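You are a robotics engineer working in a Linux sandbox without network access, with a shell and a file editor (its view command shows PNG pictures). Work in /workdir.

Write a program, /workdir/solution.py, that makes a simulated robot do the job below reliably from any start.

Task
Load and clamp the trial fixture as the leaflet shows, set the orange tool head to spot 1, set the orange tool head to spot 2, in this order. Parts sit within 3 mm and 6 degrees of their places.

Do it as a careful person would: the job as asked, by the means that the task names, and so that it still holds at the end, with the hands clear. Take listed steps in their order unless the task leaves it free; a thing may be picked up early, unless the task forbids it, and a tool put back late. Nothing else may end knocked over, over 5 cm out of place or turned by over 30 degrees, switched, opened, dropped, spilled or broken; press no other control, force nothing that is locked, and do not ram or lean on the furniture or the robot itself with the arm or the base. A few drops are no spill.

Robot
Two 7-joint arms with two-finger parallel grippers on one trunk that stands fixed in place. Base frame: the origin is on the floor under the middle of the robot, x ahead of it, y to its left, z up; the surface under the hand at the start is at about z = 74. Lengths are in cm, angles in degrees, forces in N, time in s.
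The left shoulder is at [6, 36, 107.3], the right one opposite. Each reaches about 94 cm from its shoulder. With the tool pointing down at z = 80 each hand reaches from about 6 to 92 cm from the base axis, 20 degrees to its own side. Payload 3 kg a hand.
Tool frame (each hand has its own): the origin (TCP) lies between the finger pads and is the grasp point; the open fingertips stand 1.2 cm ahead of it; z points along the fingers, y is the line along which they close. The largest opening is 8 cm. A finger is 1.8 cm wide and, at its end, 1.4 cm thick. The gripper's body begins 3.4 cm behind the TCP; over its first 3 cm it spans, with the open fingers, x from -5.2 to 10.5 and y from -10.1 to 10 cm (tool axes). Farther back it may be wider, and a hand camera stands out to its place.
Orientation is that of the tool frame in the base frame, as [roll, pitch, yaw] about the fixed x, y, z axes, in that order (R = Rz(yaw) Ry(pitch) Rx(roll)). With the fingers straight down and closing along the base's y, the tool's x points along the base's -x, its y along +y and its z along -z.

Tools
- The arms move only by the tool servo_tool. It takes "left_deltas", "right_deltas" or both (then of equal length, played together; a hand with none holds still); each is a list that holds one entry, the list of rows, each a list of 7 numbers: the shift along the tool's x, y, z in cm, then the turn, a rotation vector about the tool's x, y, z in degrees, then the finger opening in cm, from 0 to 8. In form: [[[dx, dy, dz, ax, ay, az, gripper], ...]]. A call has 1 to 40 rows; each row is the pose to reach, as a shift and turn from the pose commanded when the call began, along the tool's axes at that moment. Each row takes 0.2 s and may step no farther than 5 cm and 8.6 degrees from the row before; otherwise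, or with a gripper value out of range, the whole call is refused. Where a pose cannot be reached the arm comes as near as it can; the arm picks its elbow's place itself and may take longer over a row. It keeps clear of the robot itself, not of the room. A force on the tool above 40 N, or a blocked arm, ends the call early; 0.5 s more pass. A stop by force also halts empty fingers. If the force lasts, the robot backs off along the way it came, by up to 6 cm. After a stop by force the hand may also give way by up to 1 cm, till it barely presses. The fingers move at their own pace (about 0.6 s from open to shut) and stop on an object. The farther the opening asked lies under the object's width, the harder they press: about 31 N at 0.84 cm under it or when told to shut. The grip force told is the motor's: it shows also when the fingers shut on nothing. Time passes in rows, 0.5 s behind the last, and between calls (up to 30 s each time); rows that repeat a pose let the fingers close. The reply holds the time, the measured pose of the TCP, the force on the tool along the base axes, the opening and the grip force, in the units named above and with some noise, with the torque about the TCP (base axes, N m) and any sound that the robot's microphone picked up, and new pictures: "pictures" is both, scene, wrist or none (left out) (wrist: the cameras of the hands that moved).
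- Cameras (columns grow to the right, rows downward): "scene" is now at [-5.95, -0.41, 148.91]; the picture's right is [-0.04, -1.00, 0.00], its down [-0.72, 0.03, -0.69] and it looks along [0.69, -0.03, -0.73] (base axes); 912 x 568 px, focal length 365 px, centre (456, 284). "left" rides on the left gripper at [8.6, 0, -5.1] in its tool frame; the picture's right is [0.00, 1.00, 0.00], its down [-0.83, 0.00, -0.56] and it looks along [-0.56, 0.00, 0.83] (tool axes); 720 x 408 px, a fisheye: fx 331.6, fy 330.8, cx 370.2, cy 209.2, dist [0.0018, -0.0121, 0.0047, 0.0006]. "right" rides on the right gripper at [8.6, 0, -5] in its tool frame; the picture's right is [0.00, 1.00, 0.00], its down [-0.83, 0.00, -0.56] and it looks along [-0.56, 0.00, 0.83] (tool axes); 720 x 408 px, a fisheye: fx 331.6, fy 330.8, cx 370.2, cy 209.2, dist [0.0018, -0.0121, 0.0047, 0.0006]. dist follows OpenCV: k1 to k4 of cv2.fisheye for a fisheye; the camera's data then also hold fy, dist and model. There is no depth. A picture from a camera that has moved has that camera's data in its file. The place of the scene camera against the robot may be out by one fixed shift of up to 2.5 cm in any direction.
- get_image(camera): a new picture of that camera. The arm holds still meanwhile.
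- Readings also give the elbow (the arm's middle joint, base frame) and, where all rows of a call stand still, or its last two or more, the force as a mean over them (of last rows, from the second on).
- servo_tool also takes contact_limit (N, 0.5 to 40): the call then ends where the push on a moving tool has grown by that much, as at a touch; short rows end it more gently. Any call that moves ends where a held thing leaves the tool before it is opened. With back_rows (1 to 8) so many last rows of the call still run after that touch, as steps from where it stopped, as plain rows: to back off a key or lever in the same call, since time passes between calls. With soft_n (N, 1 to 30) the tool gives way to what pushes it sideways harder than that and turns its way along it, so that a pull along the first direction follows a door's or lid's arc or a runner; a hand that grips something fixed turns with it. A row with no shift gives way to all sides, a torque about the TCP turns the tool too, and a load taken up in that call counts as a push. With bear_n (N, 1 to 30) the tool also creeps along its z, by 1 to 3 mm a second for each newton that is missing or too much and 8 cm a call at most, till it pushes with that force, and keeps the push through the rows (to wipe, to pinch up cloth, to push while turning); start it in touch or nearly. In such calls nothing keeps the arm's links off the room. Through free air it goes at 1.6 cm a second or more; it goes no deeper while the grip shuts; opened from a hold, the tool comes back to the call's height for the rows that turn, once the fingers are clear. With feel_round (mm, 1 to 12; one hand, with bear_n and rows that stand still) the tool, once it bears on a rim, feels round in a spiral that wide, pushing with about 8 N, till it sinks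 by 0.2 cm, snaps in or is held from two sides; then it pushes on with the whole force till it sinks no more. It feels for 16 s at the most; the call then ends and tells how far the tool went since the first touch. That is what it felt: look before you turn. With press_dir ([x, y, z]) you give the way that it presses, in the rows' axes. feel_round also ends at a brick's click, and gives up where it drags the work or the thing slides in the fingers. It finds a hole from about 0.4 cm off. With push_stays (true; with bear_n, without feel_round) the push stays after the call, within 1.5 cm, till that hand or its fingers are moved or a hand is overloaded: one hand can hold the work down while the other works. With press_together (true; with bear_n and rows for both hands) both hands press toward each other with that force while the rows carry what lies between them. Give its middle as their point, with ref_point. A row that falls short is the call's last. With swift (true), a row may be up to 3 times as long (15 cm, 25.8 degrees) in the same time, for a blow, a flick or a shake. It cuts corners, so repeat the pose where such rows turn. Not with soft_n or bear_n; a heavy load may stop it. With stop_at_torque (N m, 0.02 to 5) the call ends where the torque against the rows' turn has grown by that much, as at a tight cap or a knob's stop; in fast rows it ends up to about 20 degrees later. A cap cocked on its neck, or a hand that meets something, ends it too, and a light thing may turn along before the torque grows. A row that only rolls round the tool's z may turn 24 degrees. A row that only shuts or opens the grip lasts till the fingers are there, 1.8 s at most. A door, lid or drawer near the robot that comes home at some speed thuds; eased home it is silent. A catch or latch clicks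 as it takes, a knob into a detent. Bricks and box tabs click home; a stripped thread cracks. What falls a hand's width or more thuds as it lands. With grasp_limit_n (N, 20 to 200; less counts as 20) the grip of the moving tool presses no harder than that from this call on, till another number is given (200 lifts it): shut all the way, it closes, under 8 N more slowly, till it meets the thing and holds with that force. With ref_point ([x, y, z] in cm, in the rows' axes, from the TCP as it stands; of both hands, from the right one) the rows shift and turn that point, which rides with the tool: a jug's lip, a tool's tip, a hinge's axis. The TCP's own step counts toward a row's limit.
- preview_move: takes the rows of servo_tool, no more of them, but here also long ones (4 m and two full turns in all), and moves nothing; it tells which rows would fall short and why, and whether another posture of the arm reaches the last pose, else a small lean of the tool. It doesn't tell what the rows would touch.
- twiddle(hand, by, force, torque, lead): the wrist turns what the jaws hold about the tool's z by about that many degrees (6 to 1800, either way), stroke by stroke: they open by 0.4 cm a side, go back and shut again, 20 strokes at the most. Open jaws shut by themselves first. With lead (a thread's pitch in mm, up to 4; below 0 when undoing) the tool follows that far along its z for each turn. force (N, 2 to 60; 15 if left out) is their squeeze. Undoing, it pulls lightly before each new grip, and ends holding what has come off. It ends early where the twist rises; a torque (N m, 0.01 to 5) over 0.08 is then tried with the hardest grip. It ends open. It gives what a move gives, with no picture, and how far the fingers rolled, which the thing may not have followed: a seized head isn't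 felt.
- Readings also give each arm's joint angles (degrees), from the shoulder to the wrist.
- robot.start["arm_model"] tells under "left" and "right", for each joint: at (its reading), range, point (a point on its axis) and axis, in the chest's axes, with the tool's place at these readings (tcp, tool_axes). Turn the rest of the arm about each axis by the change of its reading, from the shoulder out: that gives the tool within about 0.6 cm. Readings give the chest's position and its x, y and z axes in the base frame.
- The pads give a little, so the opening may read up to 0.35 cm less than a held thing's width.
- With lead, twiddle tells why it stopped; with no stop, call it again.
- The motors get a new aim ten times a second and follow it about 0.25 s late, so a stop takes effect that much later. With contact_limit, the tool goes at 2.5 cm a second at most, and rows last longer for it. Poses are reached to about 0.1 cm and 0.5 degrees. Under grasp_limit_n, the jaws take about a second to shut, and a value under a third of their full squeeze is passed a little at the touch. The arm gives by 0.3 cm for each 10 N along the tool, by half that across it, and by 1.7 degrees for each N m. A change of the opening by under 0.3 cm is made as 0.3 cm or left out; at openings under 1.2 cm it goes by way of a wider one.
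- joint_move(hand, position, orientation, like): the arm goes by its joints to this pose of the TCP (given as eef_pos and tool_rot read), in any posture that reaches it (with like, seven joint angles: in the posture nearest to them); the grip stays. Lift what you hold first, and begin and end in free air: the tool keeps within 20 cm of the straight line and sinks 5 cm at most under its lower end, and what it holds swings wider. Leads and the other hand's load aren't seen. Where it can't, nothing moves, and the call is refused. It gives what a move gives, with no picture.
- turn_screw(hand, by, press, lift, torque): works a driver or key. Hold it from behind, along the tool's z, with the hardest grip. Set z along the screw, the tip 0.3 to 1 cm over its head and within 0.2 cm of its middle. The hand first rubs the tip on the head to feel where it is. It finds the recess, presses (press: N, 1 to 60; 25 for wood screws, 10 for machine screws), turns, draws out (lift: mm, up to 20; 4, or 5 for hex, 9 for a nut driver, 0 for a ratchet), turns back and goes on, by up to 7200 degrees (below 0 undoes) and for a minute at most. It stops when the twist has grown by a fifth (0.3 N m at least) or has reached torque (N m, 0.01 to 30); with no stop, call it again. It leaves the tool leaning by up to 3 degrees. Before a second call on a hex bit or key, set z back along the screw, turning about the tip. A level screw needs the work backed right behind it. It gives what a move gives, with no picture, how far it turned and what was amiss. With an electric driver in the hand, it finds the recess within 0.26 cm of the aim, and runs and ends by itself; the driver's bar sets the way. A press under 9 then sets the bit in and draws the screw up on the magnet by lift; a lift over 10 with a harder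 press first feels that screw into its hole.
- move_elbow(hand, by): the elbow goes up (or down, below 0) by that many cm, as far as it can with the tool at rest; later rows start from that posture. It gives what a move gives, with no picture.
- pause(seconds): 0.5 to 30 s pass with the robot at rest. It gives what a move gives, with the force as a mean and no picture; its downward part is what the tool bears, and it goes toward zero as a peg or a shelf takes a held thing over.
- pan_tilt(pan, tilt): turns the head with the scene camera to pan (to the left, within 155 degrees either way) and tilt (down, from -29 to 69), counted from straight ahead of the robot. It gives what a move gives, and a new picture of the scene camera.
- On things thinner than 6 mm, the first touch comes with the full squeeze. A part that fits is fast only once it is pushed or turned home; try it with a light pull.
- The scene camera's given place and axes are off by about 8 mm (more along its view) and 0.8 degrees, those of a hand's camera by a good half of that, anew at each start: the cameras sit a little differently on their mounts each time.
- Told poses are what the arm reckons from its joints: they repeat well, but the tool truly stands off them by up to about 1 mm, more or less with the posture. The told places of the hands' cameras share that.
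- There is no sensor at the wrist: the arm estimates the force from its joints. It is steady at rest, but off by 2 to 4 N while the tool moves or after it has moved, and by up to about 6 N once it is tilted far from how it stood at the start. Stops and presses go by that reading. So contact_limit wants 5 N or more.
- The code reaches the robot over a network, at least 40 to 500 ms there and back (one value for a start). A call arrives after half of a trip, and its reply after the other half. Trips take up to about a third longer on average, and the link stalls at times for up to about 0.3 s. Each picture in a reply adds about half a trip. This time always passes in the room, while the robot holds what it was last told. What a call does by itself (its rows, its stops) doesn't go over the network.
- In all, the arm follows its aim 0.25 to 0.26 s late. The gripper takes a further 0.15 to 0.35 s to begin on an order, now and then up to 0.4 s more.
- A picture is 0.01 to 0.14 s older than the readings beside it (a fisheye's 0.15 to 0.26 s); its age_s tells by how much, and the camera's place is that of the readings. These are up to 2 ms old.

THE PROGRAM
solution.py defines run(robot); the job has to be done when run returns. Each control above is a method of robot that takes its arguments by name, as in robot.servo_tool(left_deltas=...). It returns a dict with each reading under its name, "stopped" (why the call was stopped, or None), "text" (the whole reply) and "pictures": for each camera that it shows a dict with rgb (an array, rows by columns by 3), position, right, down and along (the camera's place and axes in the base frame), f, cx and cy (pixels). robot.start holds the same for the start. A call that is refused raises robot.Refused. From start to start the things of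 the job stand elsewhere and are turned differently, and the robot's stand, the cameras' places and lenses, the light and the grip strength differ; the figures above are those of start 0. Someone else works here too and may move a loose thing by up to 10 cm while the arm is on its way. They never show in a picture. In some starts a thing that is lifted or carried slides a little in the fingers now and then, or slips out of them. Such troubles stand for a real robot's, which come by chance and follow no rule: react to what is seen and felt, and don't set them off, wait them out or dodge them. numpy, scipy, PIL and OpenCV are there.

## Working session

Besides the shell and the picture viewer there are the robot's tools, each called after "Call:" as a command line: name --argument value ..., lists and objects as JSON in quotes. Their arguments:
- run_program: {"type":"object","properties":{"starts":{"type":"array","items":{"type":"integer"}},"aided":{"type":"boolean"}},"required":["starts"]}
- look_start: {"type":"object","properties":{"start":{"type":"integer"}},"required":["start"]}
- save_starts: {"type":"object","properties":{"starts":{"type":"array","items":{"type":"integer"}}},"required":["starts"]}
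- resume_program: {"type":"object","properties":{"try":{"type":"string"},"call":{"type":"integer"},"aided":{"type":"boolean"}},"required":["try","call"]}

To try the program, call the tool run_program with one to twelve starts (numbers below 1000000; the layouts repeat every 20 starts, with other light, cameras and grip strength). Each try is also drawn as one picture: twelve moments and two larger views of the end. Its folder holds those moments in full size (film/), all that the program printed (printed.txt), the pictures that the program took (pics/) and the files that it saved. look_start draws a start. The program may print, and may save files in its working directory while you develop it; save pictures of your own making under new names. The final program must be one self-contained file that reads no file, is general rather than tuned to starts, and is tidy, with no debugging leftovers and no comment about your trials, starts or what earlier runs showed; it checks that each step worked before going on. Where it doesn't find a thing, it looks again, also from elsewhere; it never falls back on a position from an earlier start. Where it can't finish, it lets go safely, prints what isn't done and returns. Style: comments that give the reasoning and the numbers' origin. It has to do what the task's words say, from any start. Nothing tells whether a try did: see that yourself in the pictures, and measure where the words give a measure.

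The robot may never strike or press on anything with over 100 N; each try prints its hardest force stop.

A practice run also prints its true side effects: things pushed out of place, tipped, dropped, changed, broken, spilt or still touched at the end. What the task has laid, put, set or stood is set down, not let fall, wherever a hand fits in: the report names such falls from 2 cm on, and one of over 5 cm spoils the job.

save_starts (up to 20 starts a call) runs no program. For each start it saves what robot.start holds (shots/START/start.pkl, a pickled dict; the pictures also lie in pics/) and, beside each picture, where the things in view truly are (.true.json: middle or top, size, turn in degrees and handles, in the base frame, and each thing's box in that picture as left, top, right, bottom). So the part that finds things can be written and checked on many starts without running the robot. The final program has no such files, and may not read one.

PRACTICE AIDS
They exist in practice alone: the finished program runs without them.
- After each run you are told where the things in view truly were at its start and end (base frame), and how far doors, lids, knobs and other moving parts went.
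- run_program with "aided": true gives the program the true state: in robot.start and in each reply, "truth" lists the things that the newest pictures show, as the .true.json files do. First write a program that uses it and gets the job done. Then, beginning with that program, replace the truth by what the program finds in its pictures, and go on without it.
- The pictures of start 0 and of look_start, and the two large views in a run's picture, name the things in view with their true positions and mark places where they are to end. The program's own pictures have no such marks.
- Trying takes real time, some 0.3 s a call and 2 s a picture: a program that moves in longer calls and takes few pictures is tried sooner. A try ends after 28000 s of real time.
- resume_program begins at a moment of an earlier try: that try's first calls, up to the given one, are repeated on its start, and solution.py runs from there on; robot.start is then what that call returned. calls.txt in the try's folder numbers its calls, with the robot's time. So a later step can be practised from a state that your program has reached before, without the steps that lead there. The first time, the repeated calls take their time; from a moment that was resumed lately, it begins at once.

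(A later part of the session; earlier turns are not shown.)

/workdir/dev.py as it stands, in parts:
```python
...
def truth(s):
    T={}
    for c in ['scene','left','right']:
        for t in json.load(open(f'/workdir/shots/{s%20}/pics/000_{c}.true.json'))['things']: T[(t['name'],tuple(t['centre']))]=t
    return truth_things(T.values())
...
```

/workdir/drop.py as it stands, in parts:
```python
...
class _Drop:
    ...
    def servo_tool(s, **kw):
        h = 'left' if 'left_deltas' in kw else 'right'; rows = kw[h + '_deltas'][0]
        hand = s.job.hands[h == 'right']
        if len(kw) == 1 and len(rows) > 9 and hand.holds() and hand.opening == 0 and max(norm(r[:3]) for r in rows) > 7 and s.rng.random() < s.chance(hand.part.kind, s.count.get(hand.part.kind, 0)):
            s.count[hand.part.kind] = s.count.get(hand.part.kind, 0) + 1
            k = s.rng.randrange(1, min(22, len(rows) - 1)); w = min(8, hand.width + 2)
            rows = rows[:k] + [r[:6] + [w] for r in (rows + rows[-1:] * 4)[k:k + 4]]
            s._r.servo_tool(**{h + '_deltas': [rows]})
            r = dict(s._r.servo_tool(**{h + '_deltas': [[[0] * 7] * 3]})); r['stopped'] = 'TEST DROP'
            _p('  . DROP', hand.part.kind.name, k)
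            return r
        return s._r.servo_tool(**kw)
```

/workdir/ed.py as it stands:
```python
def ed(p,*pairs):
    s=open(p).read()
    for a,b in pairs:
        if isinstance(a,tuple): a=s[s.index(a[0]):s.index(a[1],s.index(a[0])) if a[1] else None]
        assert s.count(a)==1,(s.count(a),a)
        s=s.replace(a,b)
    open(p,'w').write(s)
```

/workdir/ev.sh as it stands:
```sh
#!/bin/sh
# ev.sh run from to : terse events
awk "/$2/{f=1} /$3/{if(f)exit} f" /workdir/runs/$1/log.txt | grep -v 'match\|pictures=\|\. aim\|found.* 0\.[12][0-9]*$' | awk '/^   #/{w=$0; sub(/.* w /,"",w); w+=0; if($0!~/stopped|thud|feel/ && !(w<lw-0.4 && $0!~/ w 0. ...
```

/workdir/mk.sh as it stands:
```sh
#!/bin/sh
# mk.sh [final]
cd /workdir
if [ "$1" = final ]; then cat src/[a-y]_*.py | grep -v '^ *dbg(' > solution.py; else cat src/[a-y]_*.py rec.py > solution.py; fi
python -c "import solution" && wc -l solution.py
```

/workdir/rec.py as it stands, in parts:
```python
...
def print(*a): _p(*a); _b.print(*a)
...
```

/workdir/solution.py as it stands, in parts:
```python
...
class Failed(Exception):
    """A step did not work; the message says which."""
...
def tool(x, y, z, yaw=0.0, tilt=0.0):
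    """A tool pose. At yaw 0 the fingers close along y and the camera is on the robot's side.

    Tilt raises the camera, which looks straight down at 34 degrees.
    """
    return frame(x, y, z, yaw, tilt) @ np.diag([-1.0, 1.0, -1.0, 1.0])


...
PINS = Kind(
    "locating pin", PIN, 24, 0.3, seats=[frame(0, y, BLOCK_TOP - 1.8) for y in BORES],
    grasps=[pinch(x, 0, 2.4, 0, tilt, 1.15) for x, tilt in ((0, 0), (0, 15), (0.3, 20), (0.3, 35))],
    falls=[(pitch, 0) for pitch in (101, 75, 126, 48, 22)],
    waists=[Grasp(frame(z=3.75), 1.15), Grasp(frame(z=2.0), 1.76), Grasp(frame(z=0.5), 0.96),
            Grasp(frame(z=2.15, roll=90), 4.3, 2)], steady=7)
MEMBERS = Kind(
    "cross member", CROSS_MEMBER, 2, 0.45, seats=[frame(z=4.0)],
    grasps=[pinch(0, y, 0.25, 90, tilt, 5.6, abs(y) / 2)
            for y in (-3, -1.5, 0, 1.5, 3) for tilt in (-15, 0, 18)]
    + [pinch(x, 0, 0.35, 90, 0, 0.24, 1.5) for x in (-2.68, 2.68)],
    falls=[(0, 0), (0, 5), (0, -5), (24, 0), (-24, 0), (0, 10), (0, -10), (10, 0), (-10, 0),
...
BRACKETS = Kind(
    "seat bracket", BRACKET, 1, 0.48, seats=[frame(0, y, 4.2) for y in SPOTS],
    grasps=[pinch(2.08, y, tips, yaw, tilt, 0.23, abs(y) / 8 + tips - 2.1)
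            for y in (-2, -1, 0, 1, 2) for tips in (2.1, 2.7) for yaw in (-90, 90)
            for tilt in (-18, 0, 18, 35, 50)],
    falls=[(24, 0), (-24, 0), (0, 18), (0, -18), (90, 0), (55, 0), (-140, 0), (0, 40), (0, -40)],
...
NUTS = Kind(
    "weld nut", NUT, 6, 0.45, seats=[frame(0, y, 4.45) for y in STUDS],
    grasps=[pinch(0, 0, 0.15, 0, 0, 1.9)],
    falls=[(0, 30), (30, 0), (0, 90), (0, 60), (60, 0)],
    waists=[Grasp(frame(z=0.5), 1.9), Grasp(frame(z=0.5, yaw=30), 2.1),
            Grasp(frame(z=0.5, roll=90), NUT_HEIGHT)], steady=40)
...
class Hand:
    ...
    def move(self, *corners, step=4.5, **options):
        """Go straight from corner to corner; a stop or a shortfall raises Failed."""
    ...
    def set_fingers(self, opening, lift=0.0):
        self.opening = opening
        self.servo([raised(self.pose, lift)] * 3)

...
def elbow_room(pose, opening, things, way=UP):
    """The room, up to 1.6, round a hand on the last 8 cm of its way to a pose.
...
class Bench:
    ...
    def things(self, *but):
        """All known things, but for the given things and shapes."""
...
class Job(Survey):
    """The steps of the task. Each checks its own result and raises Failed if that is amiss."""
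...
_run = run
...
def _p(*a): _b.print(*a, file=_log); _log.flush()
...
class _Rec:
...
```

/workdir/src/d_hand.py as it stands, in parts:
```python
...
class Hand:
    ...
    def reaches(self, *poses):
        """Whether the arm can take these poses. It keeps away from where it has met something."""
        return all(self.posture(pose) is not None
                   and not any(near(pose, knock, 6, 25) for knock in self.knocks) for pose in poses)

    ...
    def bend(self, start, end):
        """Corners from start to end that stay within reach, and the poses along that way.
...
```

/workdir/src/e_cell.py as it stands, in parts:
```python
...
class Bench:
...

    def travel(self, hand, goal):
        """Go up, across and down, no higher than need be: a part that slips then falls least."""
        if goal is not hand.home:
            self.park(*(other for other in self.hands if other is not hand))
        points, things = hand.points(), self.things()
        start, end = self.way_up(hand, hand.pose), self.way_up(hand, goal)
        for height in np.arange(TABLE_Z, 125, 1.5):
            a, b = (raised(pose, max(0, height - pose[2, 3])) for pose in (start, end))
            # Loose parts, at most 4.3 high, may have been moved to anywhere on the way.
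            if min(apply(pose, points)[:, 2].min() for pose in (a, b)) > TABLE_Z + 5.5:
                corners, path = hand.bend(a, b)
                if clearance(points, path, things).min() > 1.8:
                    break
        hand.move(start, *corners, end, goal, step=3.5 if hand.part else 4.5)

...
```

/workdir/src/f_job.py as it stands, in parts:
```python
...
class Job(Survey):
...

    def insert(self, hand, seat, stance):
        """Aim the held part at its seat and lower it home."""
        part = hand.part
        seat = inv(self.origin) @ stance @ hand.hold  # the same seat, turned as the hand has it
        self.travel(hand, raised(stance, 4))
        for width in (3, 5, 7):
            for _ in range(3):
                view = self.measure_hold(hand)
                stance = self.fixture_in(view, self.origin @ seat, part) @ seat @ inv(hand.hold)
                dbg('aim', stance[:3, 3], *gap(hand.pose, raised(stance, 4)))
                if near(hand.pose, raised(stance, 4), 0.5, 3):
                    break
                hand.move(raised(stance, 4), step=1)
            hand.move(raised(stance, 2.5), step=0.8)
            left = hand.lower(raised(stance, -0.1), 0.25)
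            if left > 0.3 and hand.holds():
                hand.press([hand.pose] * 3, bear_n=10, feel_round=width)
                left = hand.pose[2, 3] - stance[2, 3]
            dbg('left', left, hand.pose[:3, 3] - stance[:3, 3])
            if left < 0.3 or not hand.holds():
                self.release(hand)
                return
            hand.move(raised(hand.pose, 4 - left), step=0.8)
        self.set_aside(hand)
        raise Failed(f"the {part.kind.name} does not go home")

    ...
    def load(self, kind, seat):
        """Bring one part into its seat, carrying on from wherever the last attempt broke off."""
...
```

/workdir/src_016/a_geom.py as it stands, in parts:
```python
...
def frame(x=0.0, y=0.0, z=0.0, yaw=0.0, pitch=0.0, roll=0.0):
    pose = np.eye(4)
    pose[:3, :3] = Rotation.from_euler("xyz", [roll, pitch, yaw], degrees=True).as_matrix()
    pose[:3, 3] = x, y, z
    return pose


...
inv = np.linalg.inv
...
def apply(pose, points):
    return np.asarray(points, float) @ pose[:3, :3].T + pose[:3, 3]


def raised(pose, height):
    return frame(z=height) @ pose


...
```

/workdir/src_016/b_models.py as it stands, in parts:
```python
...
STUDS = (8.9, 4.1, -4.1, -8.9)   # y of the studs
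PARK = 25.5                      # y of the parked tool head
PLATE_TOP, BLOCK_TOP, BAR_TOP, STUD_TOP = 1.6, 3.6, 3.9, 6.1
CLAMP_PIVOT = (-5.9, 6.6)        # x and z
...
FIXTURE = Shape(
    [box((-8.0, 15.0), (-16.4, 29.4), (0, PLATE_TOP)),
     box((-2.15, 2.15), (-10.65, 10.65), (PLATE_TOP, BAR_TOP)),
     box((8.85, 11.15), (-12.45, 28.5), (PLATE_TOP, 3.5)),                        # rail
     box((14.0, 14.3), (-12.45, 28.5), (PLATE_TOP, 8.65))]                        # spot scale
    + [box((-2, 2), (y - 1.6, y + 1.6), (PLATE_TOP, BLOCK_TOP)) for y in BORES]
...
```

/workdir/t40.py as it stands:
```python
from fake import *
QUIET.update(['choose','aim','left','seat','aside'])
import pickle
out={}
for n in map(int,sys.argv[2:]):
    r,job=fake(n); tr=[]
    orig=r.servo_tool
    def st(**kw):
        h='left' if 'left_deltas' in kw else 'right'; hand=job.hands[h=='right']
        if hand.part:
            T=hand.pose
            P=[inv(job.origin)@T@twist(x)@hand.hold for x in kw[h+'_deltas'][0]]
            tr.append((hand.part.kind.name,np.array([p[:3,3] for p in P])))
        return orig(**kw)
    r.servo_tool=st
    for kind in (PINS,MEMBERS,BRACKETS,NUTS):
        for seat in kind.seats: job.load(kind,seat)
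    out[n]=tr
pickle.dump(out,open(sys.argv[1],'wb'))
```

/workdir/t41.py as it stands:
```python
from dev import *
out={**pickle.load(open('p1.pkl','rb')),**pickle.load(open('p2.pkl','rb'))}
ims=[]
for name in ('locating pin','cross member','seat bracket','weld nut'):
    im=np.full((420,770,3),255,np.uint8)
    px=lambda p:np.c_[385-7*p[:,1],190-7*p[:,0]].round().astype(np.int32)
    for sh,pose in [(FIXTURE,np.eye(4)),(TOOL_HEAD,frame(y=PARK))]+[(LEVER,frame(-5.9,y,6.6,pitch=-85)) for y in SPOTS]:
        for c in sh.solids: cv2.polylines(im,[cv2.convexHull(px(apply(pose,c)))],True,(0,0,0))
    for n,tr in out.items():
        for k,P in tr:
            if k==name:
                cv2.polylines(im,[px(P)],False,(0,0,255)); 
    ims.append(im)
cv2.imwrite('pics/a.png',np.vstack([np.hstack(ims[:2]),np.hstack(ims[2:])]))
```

View /workdir/pics/a.png

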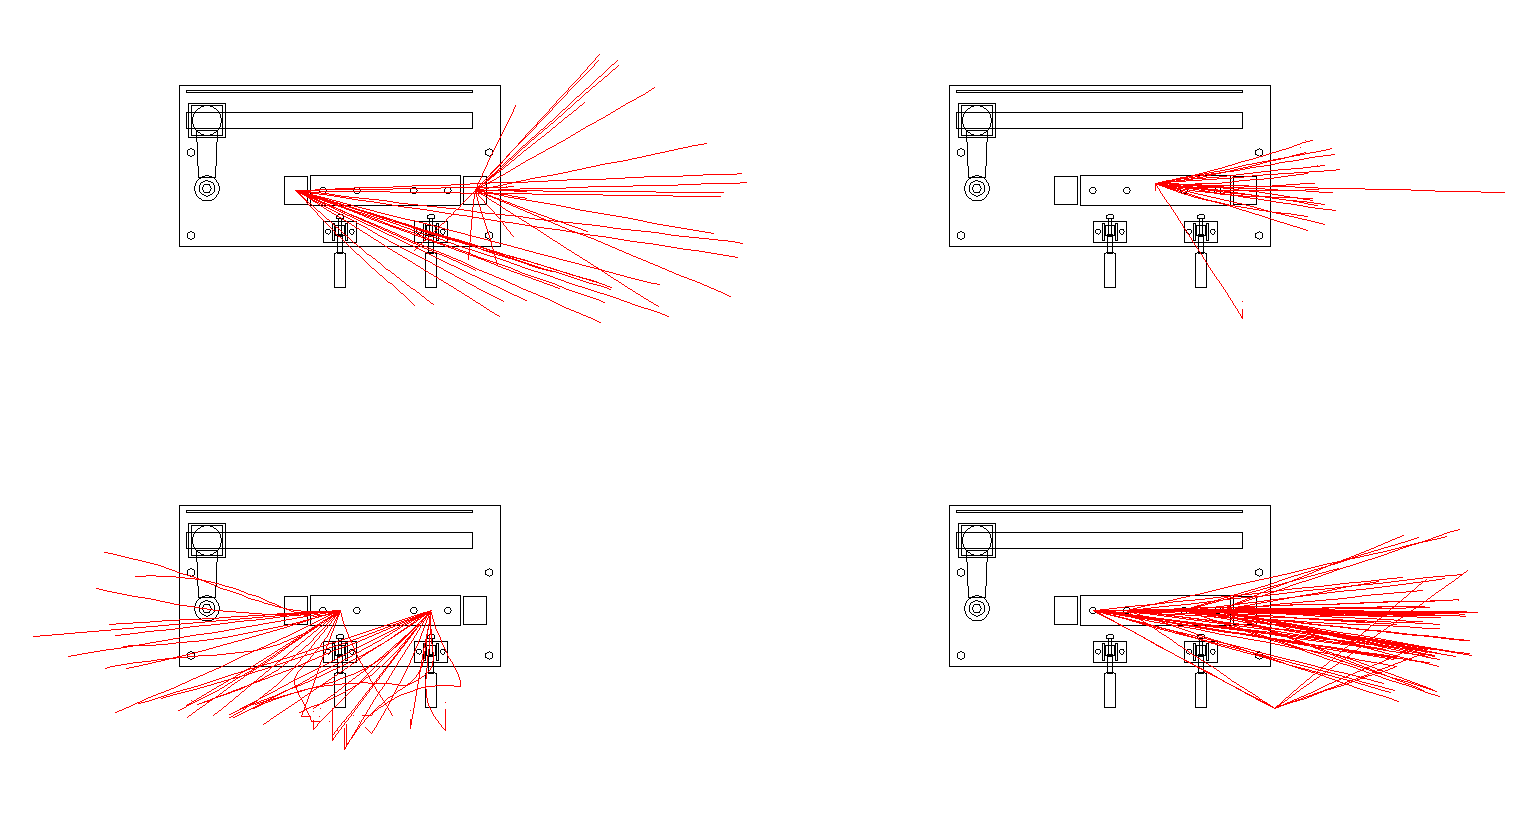

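Call:
run_program --starts '[131]'

```text
start 131: the program ran to its end; ended at 683 s after 267 calls; force stops 0; side effects: none; picture: runs/017_start131/film.png
truly, at the start (base frame, cm): locating pin middle [48.5, -2.1, 76.1], turned -98.0 degrees; seat bracket middle [43.6, 11.0, 76.0], turned -120.0 degrees; locating pin middle [47.5, -48.3, 76.1], turned -93.0 degrees; seat bracket middle [42.0, 0.9, 76.0], turned -175.0 degrees; short cross member middle [57.1, -21.3, 74.8], turned 174.0 degrees; black weld nut middle [45.3, -31.6, 77.1], turned -86.0 degrees; black weld nut middle [45.7, -37.6, 77.1], turned -69.0 degrees; black weld nut middle [51.3, -31.2, 77.1], turned -52.0 degrees; black weld nut middle [51.7, -37.2, 77.1], turned -35.0 degrees; orange tool head middle [64.5, 27.5, 84.5], slid to 0.0 (shut 0.0, open 34.5); left toggle clamp middle [48.5, 8.5, 81.8], turned to 85.0 degrees (shut 0.0, open 85.0); grey parts board middle [51.5, -34.2, 75.3], turned -86.0 degrees; right toggle clamp middle [48.5, -4.5, 81.8], turned to 85.0 degrees (shut 0.0, open 85.0)
truly, at the end (base frame, cm): locating pin middle [57.0, -10.8, 77.9], turned 128.0 degrees; seat bracket middle [57.1, 8.4, 80.2], turned -90.0 degrees; locating pin middle [57.0, 14.8, 77.9], turned -17.0 degrees; seat bracket middle [57.1, -4.6, 80.2], turned -90.0 degrees; short cross member middle [57.0, 2.0, 78.8], turned 90.0 degrees; black weld nut middle [57.0, 10.9, 79.0], turned -90.0 degrees; black weld nut middle [56.9, -2.1, 79.0], turned -90.0 degrees; black weld nut middle [57.0, 6.1, 79.0], turned -90.0 degrees; black weld nut middle [57.0, -7.0, 79.0], turned -90.0 degrees; orange tool head middle [64.5, -4.5, 84.5], slid to 32.03 (shut 0.0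, open 34.5); grey parts board middle [51.5, -34.2, 75.3], turned -86.0 degrees
truly, parts that move: orange tool head slides from 0 (shut) to 345 (open) mm: 0 at the start, 0 to 320.4 on the way, 320.3 at the end; left toggle clamp turns from 0 (shut) to 85 (open) degrees: 85 at the start, -0 to 85 on the way, 0 at the end; right toggle clamp turns from 0 (shut) to 85 (open) degrees: 85 at the start, -0 to 85 on the way, -0 at the end
load cross member 1: the cross member is no longer where it was
load cross member 1: stopped in row 7 (right hand): the held thing left the tool; the commanded pose is now the measured one
load seat bracket 1: stopped in row 12 (left hand): the held thing left the tool; the commanded pose is now the measured one
load weld nut 2: stopped in row 15 (right hand): the held thing left the tool; the commanded pose is now the measured one
The job is done.
```

```bash
cd /workdir && ./ev.sh 017_start131 'load weld nut 2' 'clamp' | head -50; echo; grep -c 'left the tool' runs/0{08,09,10,16}_start*/printed.txt | grep -v ':0'; grep -h 'left the tool' runs/0{08,09,16}_start*/printed.txt | cut -c1-70
```

```text
load nut 2: row 15 the held thing left the tool
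 . found nut [ 54.25 -18.14 74.45] -3.69 0.0 0.71
 . choose nut 2.07 right [0. 0. 1.35] [ 51.26 -31.3 77.89] yaw 38.23 tilt -0.0 3.3
 # 184 476.2 r [51.29,-31.32,77.88] [179.9,0.0,-141.9] w 1.85 f [-0.6,-0.6,0.5] 
 . hold 0.54 slid [-0.07 0. 0.04 -0. -0.5 0.05] 0.54
 . left 0.14 [-0.02 -0. 0.04]
 . seat [-0.03 -0.02 0.01 0.02 -0.06 0.53] 0.42
 . seat [-0.04 -0.03 -0.02 0. -0.04 0.65] 0.65
 . choose nut 2.16 right [0. 0. 1.35] [ 45.66 -37.61 77.87] yaw 20.46 tilt -0.0 3.3
 # 202 519.5 r [45.68,-37.63,77.89] [-179.9,0.0,-159.2] w 1.85 f [0.3,0.0,1.1] 
 . hold 0.53 slid [-0.04 0. -0.03 -0.02 -0.47 0.06] 0.52
 . left 0.08 [-0.02 -0.02 -0.02]
 . seat [-0.07 -0.02 -0.01 0.06 -0.11 0.13] 0.46
 . choose nut 3.83 right [0. 0. 1.35] [ 54.25 -18.14 75.33] yaw 56.31 tilt -0.0 3.3
 # 216 548.3 r [54.21,-18.13,75.29] [179.8,-0.2,-122.8] w 1.85 f [0.1,-0.6,1.0] 
 . hold 0.53 slid [-0.1 0. 0.05 -0.01 -0.88 0.05] 0.53
 . left 0.12 [ 0.02 -0.01 0.02]
 . seat [ 0.04 -0.03 -0.01 0.01 -0.05 0.96] 0.42
 . seat [ 0.01 -0.02 -0.01 -0.09 -0.09 -0.87] 0.76
 # 230 580.6 l [44.37,8.49,81.22] [179.9,0.5,179.7] w 1.57 f [1.0,-1.6,0.9] 

runs/008_start22/printed.txt:1
runs/009_start44/printed.txt:2
runs/009_start54/printed.txt:1
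runs/016_start122/printed.txt:1
runs/016_start131/printed.txt:1
load weld nut 4: the left arm stopped short: stopped in row 4 (left ha
load weld nut 1: the right arm stopped short: stopped in row 17 (right
load weld nut 2: the right arm stopped short: stopped in row 4 (right 
load locating pin 1: the right arm stopped short: stopped in row 16 (r
load locating pin 1: stopped in row 7 (left hand): the held thing left
load weld nut 1: stopped in row 17 (right hand): the held thing left t
```

```bash
cd /workdir && cat te.py ed.py | head -40; cat exp2.py
```

```text
from ed import ed
ed('src/e_cell.py',
(('                for tilt in (-30, -15, 0, 20, 40, 60):','                    if stance is None'),'''                for tilt, shift in itertools.product((-30, -15, 0, 20, 40, 60), shifts):
                    pose = axes @ tool(shift, 0, 0.3, 0, tilt)
                    stance = straddle(part, pose, waist.width, things)
'''),
('cost = stance.cost + waist.cost + skew / 10 + (abs(tilt) + abs(roll)) / 40','''cost = (stance.cost + waist.cost + abs(shift) + skew / 10
                            + (abs(tilt) + abs(roll)) / 40)'''),
('''        things, result = self.things(part), {}
        for waist in''','''        things, result = self.things(part), {}
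        shifts = (0, -0.6, 0.6) if part.kind is NUTS else (0,)  # its flats are narrower than a pad
        for waist in'''),
('''

# ---------------------------------------------------------------------------------- looking''','''
    def drags(self, part):
        """For each direction, the longest way to draw a small part along under the fingertips.

        Each is given as the hand, its pose on the part, and the shift.
        """
        things, tips = self.things(part), finger_points(0)
        points = np.vstack([PALM_SKIN, tips])
        top = frame(*part.middle[:2], apply(part.pose, part.shape.corners)[:, 2].max())
        stances = []
        for roll, tilt, yaw in itertools.product((0, -20, 20), (0, -20, 20, 40), range(0, 360, 30)):
            pose = frame(yaw=yaw, roll=roll) @ tool(0, 0, 0, 0, tilt)
            heights = apply(pose, tips)[:, 2]
            pose = top @ resting(pose, tips[heights < heights.min() + 0.2])
            if elbow_room(pose, 0, things) > 0.5:
                stances += [(hand, pose) for hand in self.hands if self.gets_to(hand, pose)][:1]
        for bearing in range(0, 360, 30) if stances else ():
            shifts = [frame(*apply(frame(yaw=bearing), [d, 0, 0])) for d in np.arange(0.7, 9, 0.7)]

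            def steps(points, pose, margin, shifts=shifts):
                path = [shift @ raised(pose, 0.2) for shift in shifts]
                return np.argmin([*clearance(points, path, things, 0.6) > margin, False])

            free = steps(part.kind.skin, part.pose, -0.05)
            if free > 2:
                lengths = [min(free, steps(points, pose, 0.4)) for _, pose in stances]
def run(robot):
    global _log
    _log = open('log.txt', 'w')
    rb = _Rec(robot); job = Job(rb); job.origin = frame(62, 7, 74); L, h = job.hands
    job.park(L, h); h.opening = 8
    def touch(pose, to):
        h.move(raised(h.pose, max(0, 92 - h.pose[2, 3])), raised(pose, 92 - pose[2, 3]), pose)
        h.lower(raised(pose, to - pose[2, 3]), 0.15); h.servo([h.pose] * 2)
        dbg('touch', h.pose[2, 3] - 74, np.degrees(np.arccos(-h.pose[2, 2])), clearance(PALM.corners, [h.pose], [])[0], clearance(np.vstack([apply(f.pose, FINGER.corners) for f in fingers(np.eye(4), h.width)]), [h.pose], [])[0])
        h.move(raised(h.pose, 0.7))
    for roll, z in ((0, 76), (20, 77.6), (45, 79.2)): touch(frame(44, -44, z, 0, 0, roll) @ tool(0, 0, 0), z - 2)
    touch(frame(44, -44, 76.2, 0, 0, 0) @ tool(0, 0, 0, 0, 30), 75)
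    rb.get_image(camera='scene')
    job.park(h)
```

```bash
cd /workdir && cat ed.py && cat > te.py <<'E'
from ed import ed
ed('src/e_cell.py',
(('    def travel(self, hand, goal):','        if goal is not hand.home'),'''    def travel(self, hand, goal, detour=()):
        """Go up, across and down, no higher than need be: a part that slips then falls least.

        `detour` holds further corners of the way across, each as a shift from its end.
        """
'''),
('''                corners, path = hand.bend(a, b)
''','''                stops = [a, *(shift @ b for shift in detour), b]
                corners, path = (sum(legs, []) for legs in zip(*map(hand.bend, stops, stops[1:])))
'''))
ed('src/b_models.py',
('''PLATE_TOP, BLOCK_TOP''','''LANE = (5.8, -19.0)              # x of the open lane between bar and rail, and y of its mouth
PLATE_TOP, BLOCK_TOP'''))
ed('src/f_job.py',
('''    def insert(self, hand, seat, stance):''','''    def by_lane(self, hand, seat, stance):
        """The detour that brings a small part in from the right along the lane behind the bar.

        There a hand can get at it again, whereas it would wedge among the clamps and studs.
        """
        y, start = seat[1, 3], apply(inv(self.origin), hand.pose[:3, 3])
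        if not hand.part.kind.small or y < STUDS[-1] - 1 or start[1] > FIXTURE.low[1]:
            return []
        shifts = [frame(*self.origin[:3, :3] @ [LANE[0], dy, 0]) for dy in (LANE[1] - y, -2)]
        return shifts if hand.reaches(*(shift @ raised(stance, 8) for shift in shifts)) else []

    def insert(self, hand, seat, stance):'''),
('self.travel(hand, raised(stance, 4))','self.travel(hand, raised(stance, 4), self.by_lane(hand, seat, stance))'))
E
python te.py; grep -n 'LANE' src/*.py; ./mk.sh; export OMP_NUM_THREADS=1; python t40.py p1.pkl 0 1 2 3 4 5 6 7 8 9 > o1 2>&1 & python t40.py p2.pkl 10 11 12 13 14 15 16 17 18 19 > o2 2>&1; wait; cat o1 o2 | tail; python t41.py
```

```text
def ed(p,*pairs):
    s=open(p).read()
    for a,b in pairs:
        if isinstance(a,tuple): a=s[s.index(a[0]):s.index(a[1],s.index(a[0])) if a[1] else None]
        assert s.count(a)==1,(s.count(a),a)
        s=s.replace(a,b)
    open(p,'w').write(s)
1769 solution.pyTraceback (most recent call last):
  File "/workdir/te.py", line 13, in <module>
    ed('src/b_models.py',
    ~~^^^^^^^^^^^^^^^^^^^
    ('''PLATE_TOP, BLOCK_TOP''','''LANE = (5.8, -19.0)              # x of the open lane between bar and rail, and y of its mouth
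    ^^^^^^^^^^^^^^^^^^^^^^^^^^^^^^^^^^^^^^^^^^^^^^^^^^^^^^^^^^^^^^^^^^^^^^^^^^^^^^^^^^^^^^^^^^^^^^^^^^^^^^^^^^^^^^^^^^^^^^^^^^^^^
    PLATE_TOP, BLOCK_TOP'''))
    ^^^^^^^^^^^^^^^^^^^^^^^^^
  File "/workdir/ed.py", line 5, in ed
    assert s.count(a)==1,(s.count(a),a)
           ^^^^^^^^^^^^^
AssertionError: (2, 'PLATE_TOP, BLOCK_TOP')
```

View /workdir/pics/a.png

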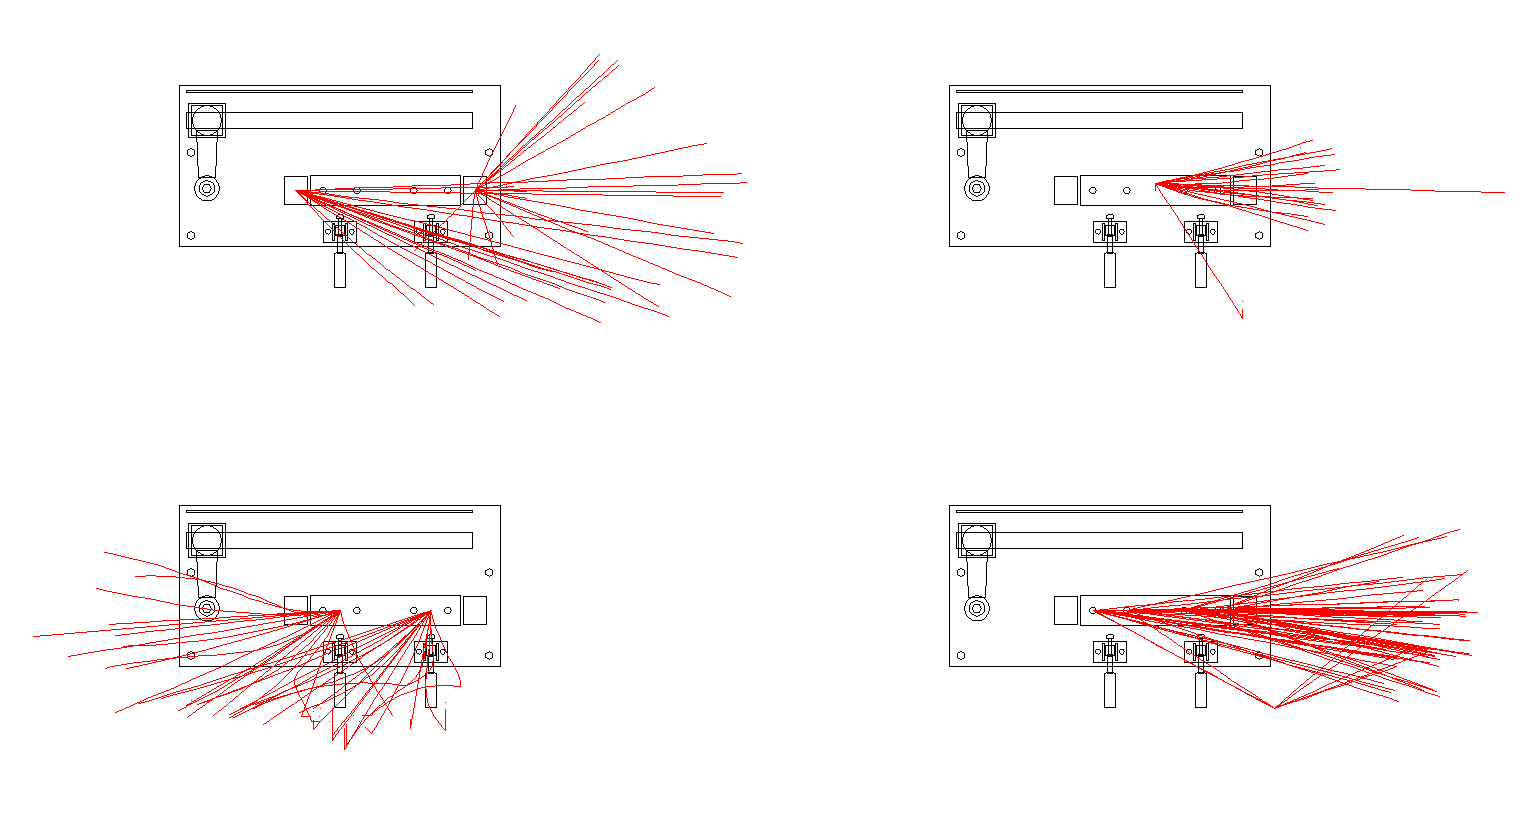

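```bash
cd /workdir && cat > te.py <<'E'
from ed import ed
ed('src/b_models.py',
('''PLATE_TOP, BLOCK_TOP, BAR''','''LANE = (5.8, -19.0)              # x of the open lane between bar and rail, and y of its mouth
PLATE_TOP, BLOCK_TOP, BAR'''))
ed('src/f_job.py',
('''    def insert(self, hand, seat, stance):''','''    def by_lane(self, hand, seat, stance):
        """The detour that brings a small part in from the right along the lane behind the bar.

        There a hand can get at it again, whereas it would wedge among the clamps and studs.
        """
        start, y = apply(inv(self.origin), hand.pose[:3, 3])[1], seat[1, 3]
        shifts = [frame(*self.origin[:3, :3] @ [LANE[0], dy, 0]) for dy in (LANE[1] - y, -2)]
        passes = hand.part.kind.small and start < STUDS[-1] - 1 < y
        return shifts if passes and hand.reaches(*(shifts @ raised(stance, 8))) else []

    def insert(self, hand, seat, stance):'''),
('self.travel(hand, raised(stance, 4))','self.travel(hand, raised(stance, 4), self.by_lane(hand, seat, stance))'))
E
python te.py; grep -n 'LANE' src/*.py; ./mk.sh; export OMP_NUM_THREADS=1; python t40.py p1.pkl 0 1 2 3 4 5 6 7 8 9 > o1 2>&1 & python t40.py p2.pkl 10 11 12 13 14 15 16 17 18 19 > o2 2>&1; wait; cat o1 o2 | tail; python t41.py; python - <<'E'
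import pickle,numpy as np
out={**pickle.load(open('p1.pkl','rb')),**pickle.load(open('p2.pkl','rb'))}
for name in ('locating pin','cross member','seat bracket','weld nut'):
    print(name,[round(float(P[:,2].max()),1) for n,tr in out.items() for k,P in tr if k==name and np.ptp(P[:,1])>5][:48])
E
```

```text
src/b_models.py:10:LANE = (5.8, -19.0)              # x of the open lane between bar and rail, and y of its mouth
src/f_job.py:207:        shifts = [frame(*self.origin[:3, :3] @ [LANE[0], dy, 0]) for dy in (LANE[1] - y, -2)]
1780 solution.py
locating pin [6.9, 6.9, 6.9, 6.9, 14.4, 6.9, 6.9, 14.2, 6.9, 14.4, 6.9, 14.4, 6.9, 6.9, 14.2, 6.9, 6.9, 6.9, 6.9, 6.9, 6.9, 14.2, 6.9, 6.9, 6.9, 6.9, 9.7, 9.7, 6.7, 6.9, 6.9, 8.2, 8.2, 6.9, 6.9, 6.9, 6.9, 6.9, 6.9, 6.9]
cross member [13.5, 13.6, 13.4, 13.6, 13.6, 13.4, 13.4, 13.6, 13.5, 13.6, 13.3, 13.5, 13.6, 13.5, 13.6, 13.6, 13.6, 13.5, 13.6, 13.6]
seat bracket [21.9, 14.4, 21.9, 14.5, 15.9, 21.9, 14.4, 14.4, 13.9, 15.9, 17.4, 16.0, 14.5, 14.4, 16.0, 22.0, 14.5, 17.4, 14.4, 14.4, 14.4, 14.4, 14.4, 14.4, 21.9, 14.5, 21.9, 21.9, 14.5, 21.9, 15.4, 15.9, 14.4, 21.9, 14.5, 21.9, 14.4, 21.9, 21.9]
weld nut [13.7, 10.7, 10.7, 10.7, 10.7, 10.7, 10.7, 10.7, 10.7, 10.7, 10.7, 10.7, 10.7, 10.7, 10.7, 10.7, 6.2, 10.7, 12.2, 10.7, 10.7, 10.7, 10.7, 10.7, 10.7, 6.2, 10.7, 6.2, 10.7, 10.7, 10.7, 10.7, 10.7, 10.7, 10.7, 10.7, 10.7, 10.7, 10.7, 10.7, 10.7, 10.7, 10.6, 13.7, 10.7, 10.7, 10.7, 10.7]
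```

View /workdir/pics/a.png

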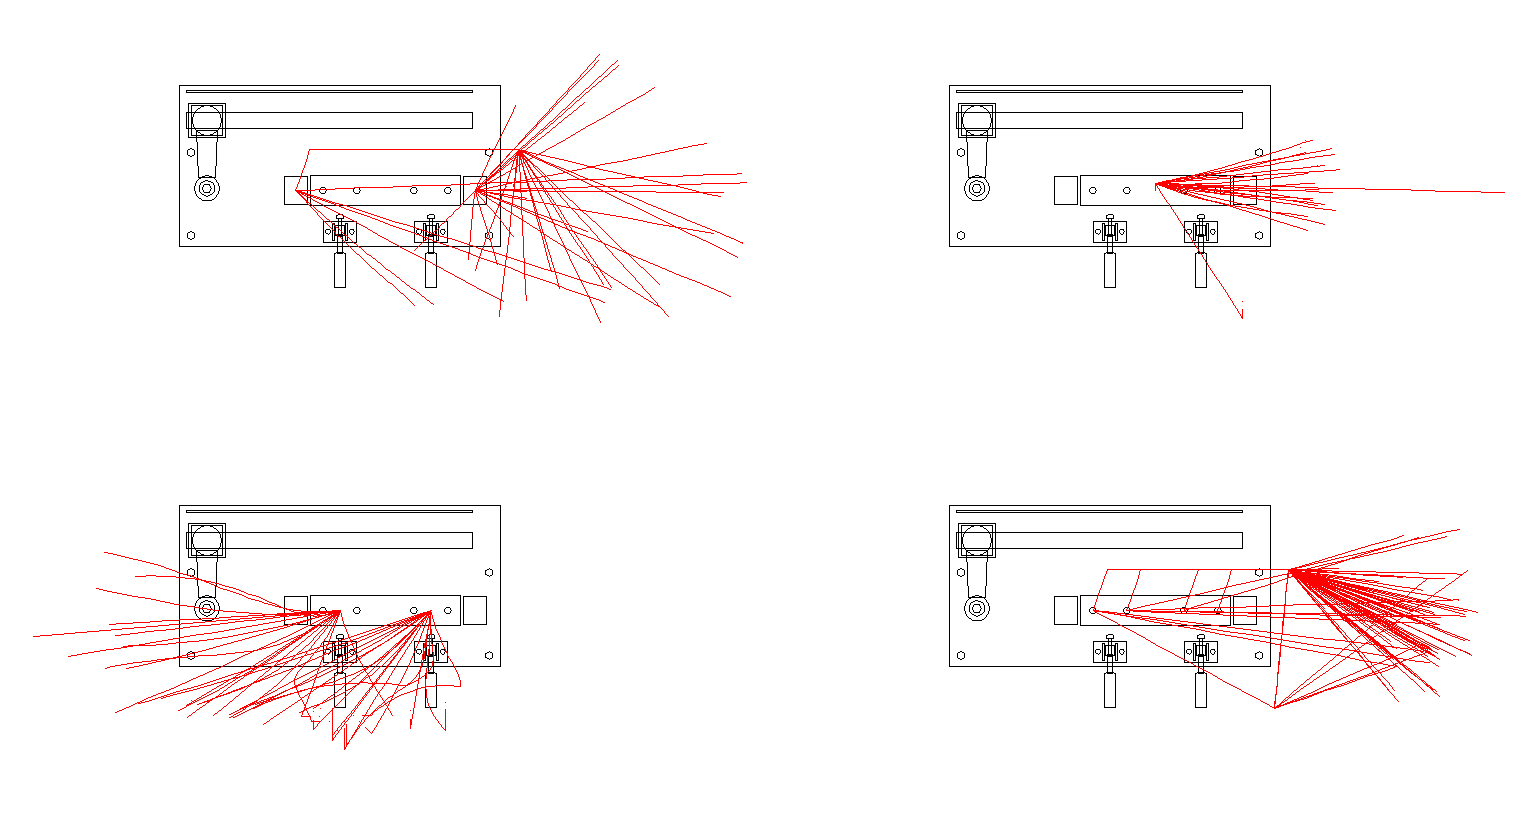

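```bash
cd /workdir && sed 's/k = s.rng.randrange(1, min(22, len(rows) - 1))/k = s.rng.randrange(len(rows) \/\/ 2, len(rows) - 3)/' drop.py > drop2.py && cat > exp4.py <<'E'
_insert = Job.insert
_spots = [(-9.5, -12, 0), (-5.2, -11.2, 1.6), (1, -1.8, 4.2), (-9.5, -10, 0)]
def _insert2(s, hand, seat, stance):
    if hand.part.kind is NUTS and len(s.loaded) == 8 and not getattr(s, 'did', 0):
        s.did = 1
        x, y, z = _spots[int(round(abs(s.origin[1, 3]) + s.origin[0, 3])) % 4]
        _p('  . CORNER', x, y, z)
        for h in np.arange(1.6, 12, 0.5):
            for yaw in (0, 30, 60, 90, 120, -30):
                pose = s.origin @ tool(x, y, z + h, yaw)
                if elbow_room(pose, 2.6, s.things()) > 0.5 and hand.reaches(pose): break
            else: continue
            break
        s.robot.chance = lambda *a: 0
        s.travel(hand, raised(pose, 2)); hand.move(pose, step=1); hand.set_fingers(2.6); hand.move(raised(pose, 5)); hand.set_fingers(0)
        raise Failed('TEST CORNER')
    return _insert(s, hand, seat, stance)
Job.insert = _insert2
def run(robot):
    global _log
    _log = open('log.txt', 'w')
    _run(_Drop(_Rec(robot), lambda kind, n: (n < {PINS: 1, MEMBERS: 0, BRACKETS: 0, NUTS: 1}[kind]) * 0.9))
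E
./mk.sh && cat drop2.py exp4.py >> solution.py && python -c "import solution" && python - <<'E'
from dev import *
for n in range(20):
    F=truth(n)['F']; print(n,int(round(abs(F[1,3])+F[0,3]))%4,F[:2,3].round(1),end='; ')
E
```

```text
1780 solution.py
0 1 [62.  7.]; 1 3 [62. 17.]; 2 2 [52. 22.]; 3 0 [62.  2.]; 4 2 [62. 12.]; 5 2 [52. 22.]; 6 0 [67. 17.]; 7 2 [57. 17.]; 8 2 [62. 12.]; 9 1 [62.  7.]; 10 1 [62.  7.]; 11 3 [57.  2.]; 12 2 [62. 12.]; 13 2 [57. 17.]; 14 2 [67.  7.]; 15 3 [47. 12.]; 16 1 [62.  7.]; 17 2 [62. 12.]; 18 0 [57.  7.]; 19 1 [52. 17.]; 
```

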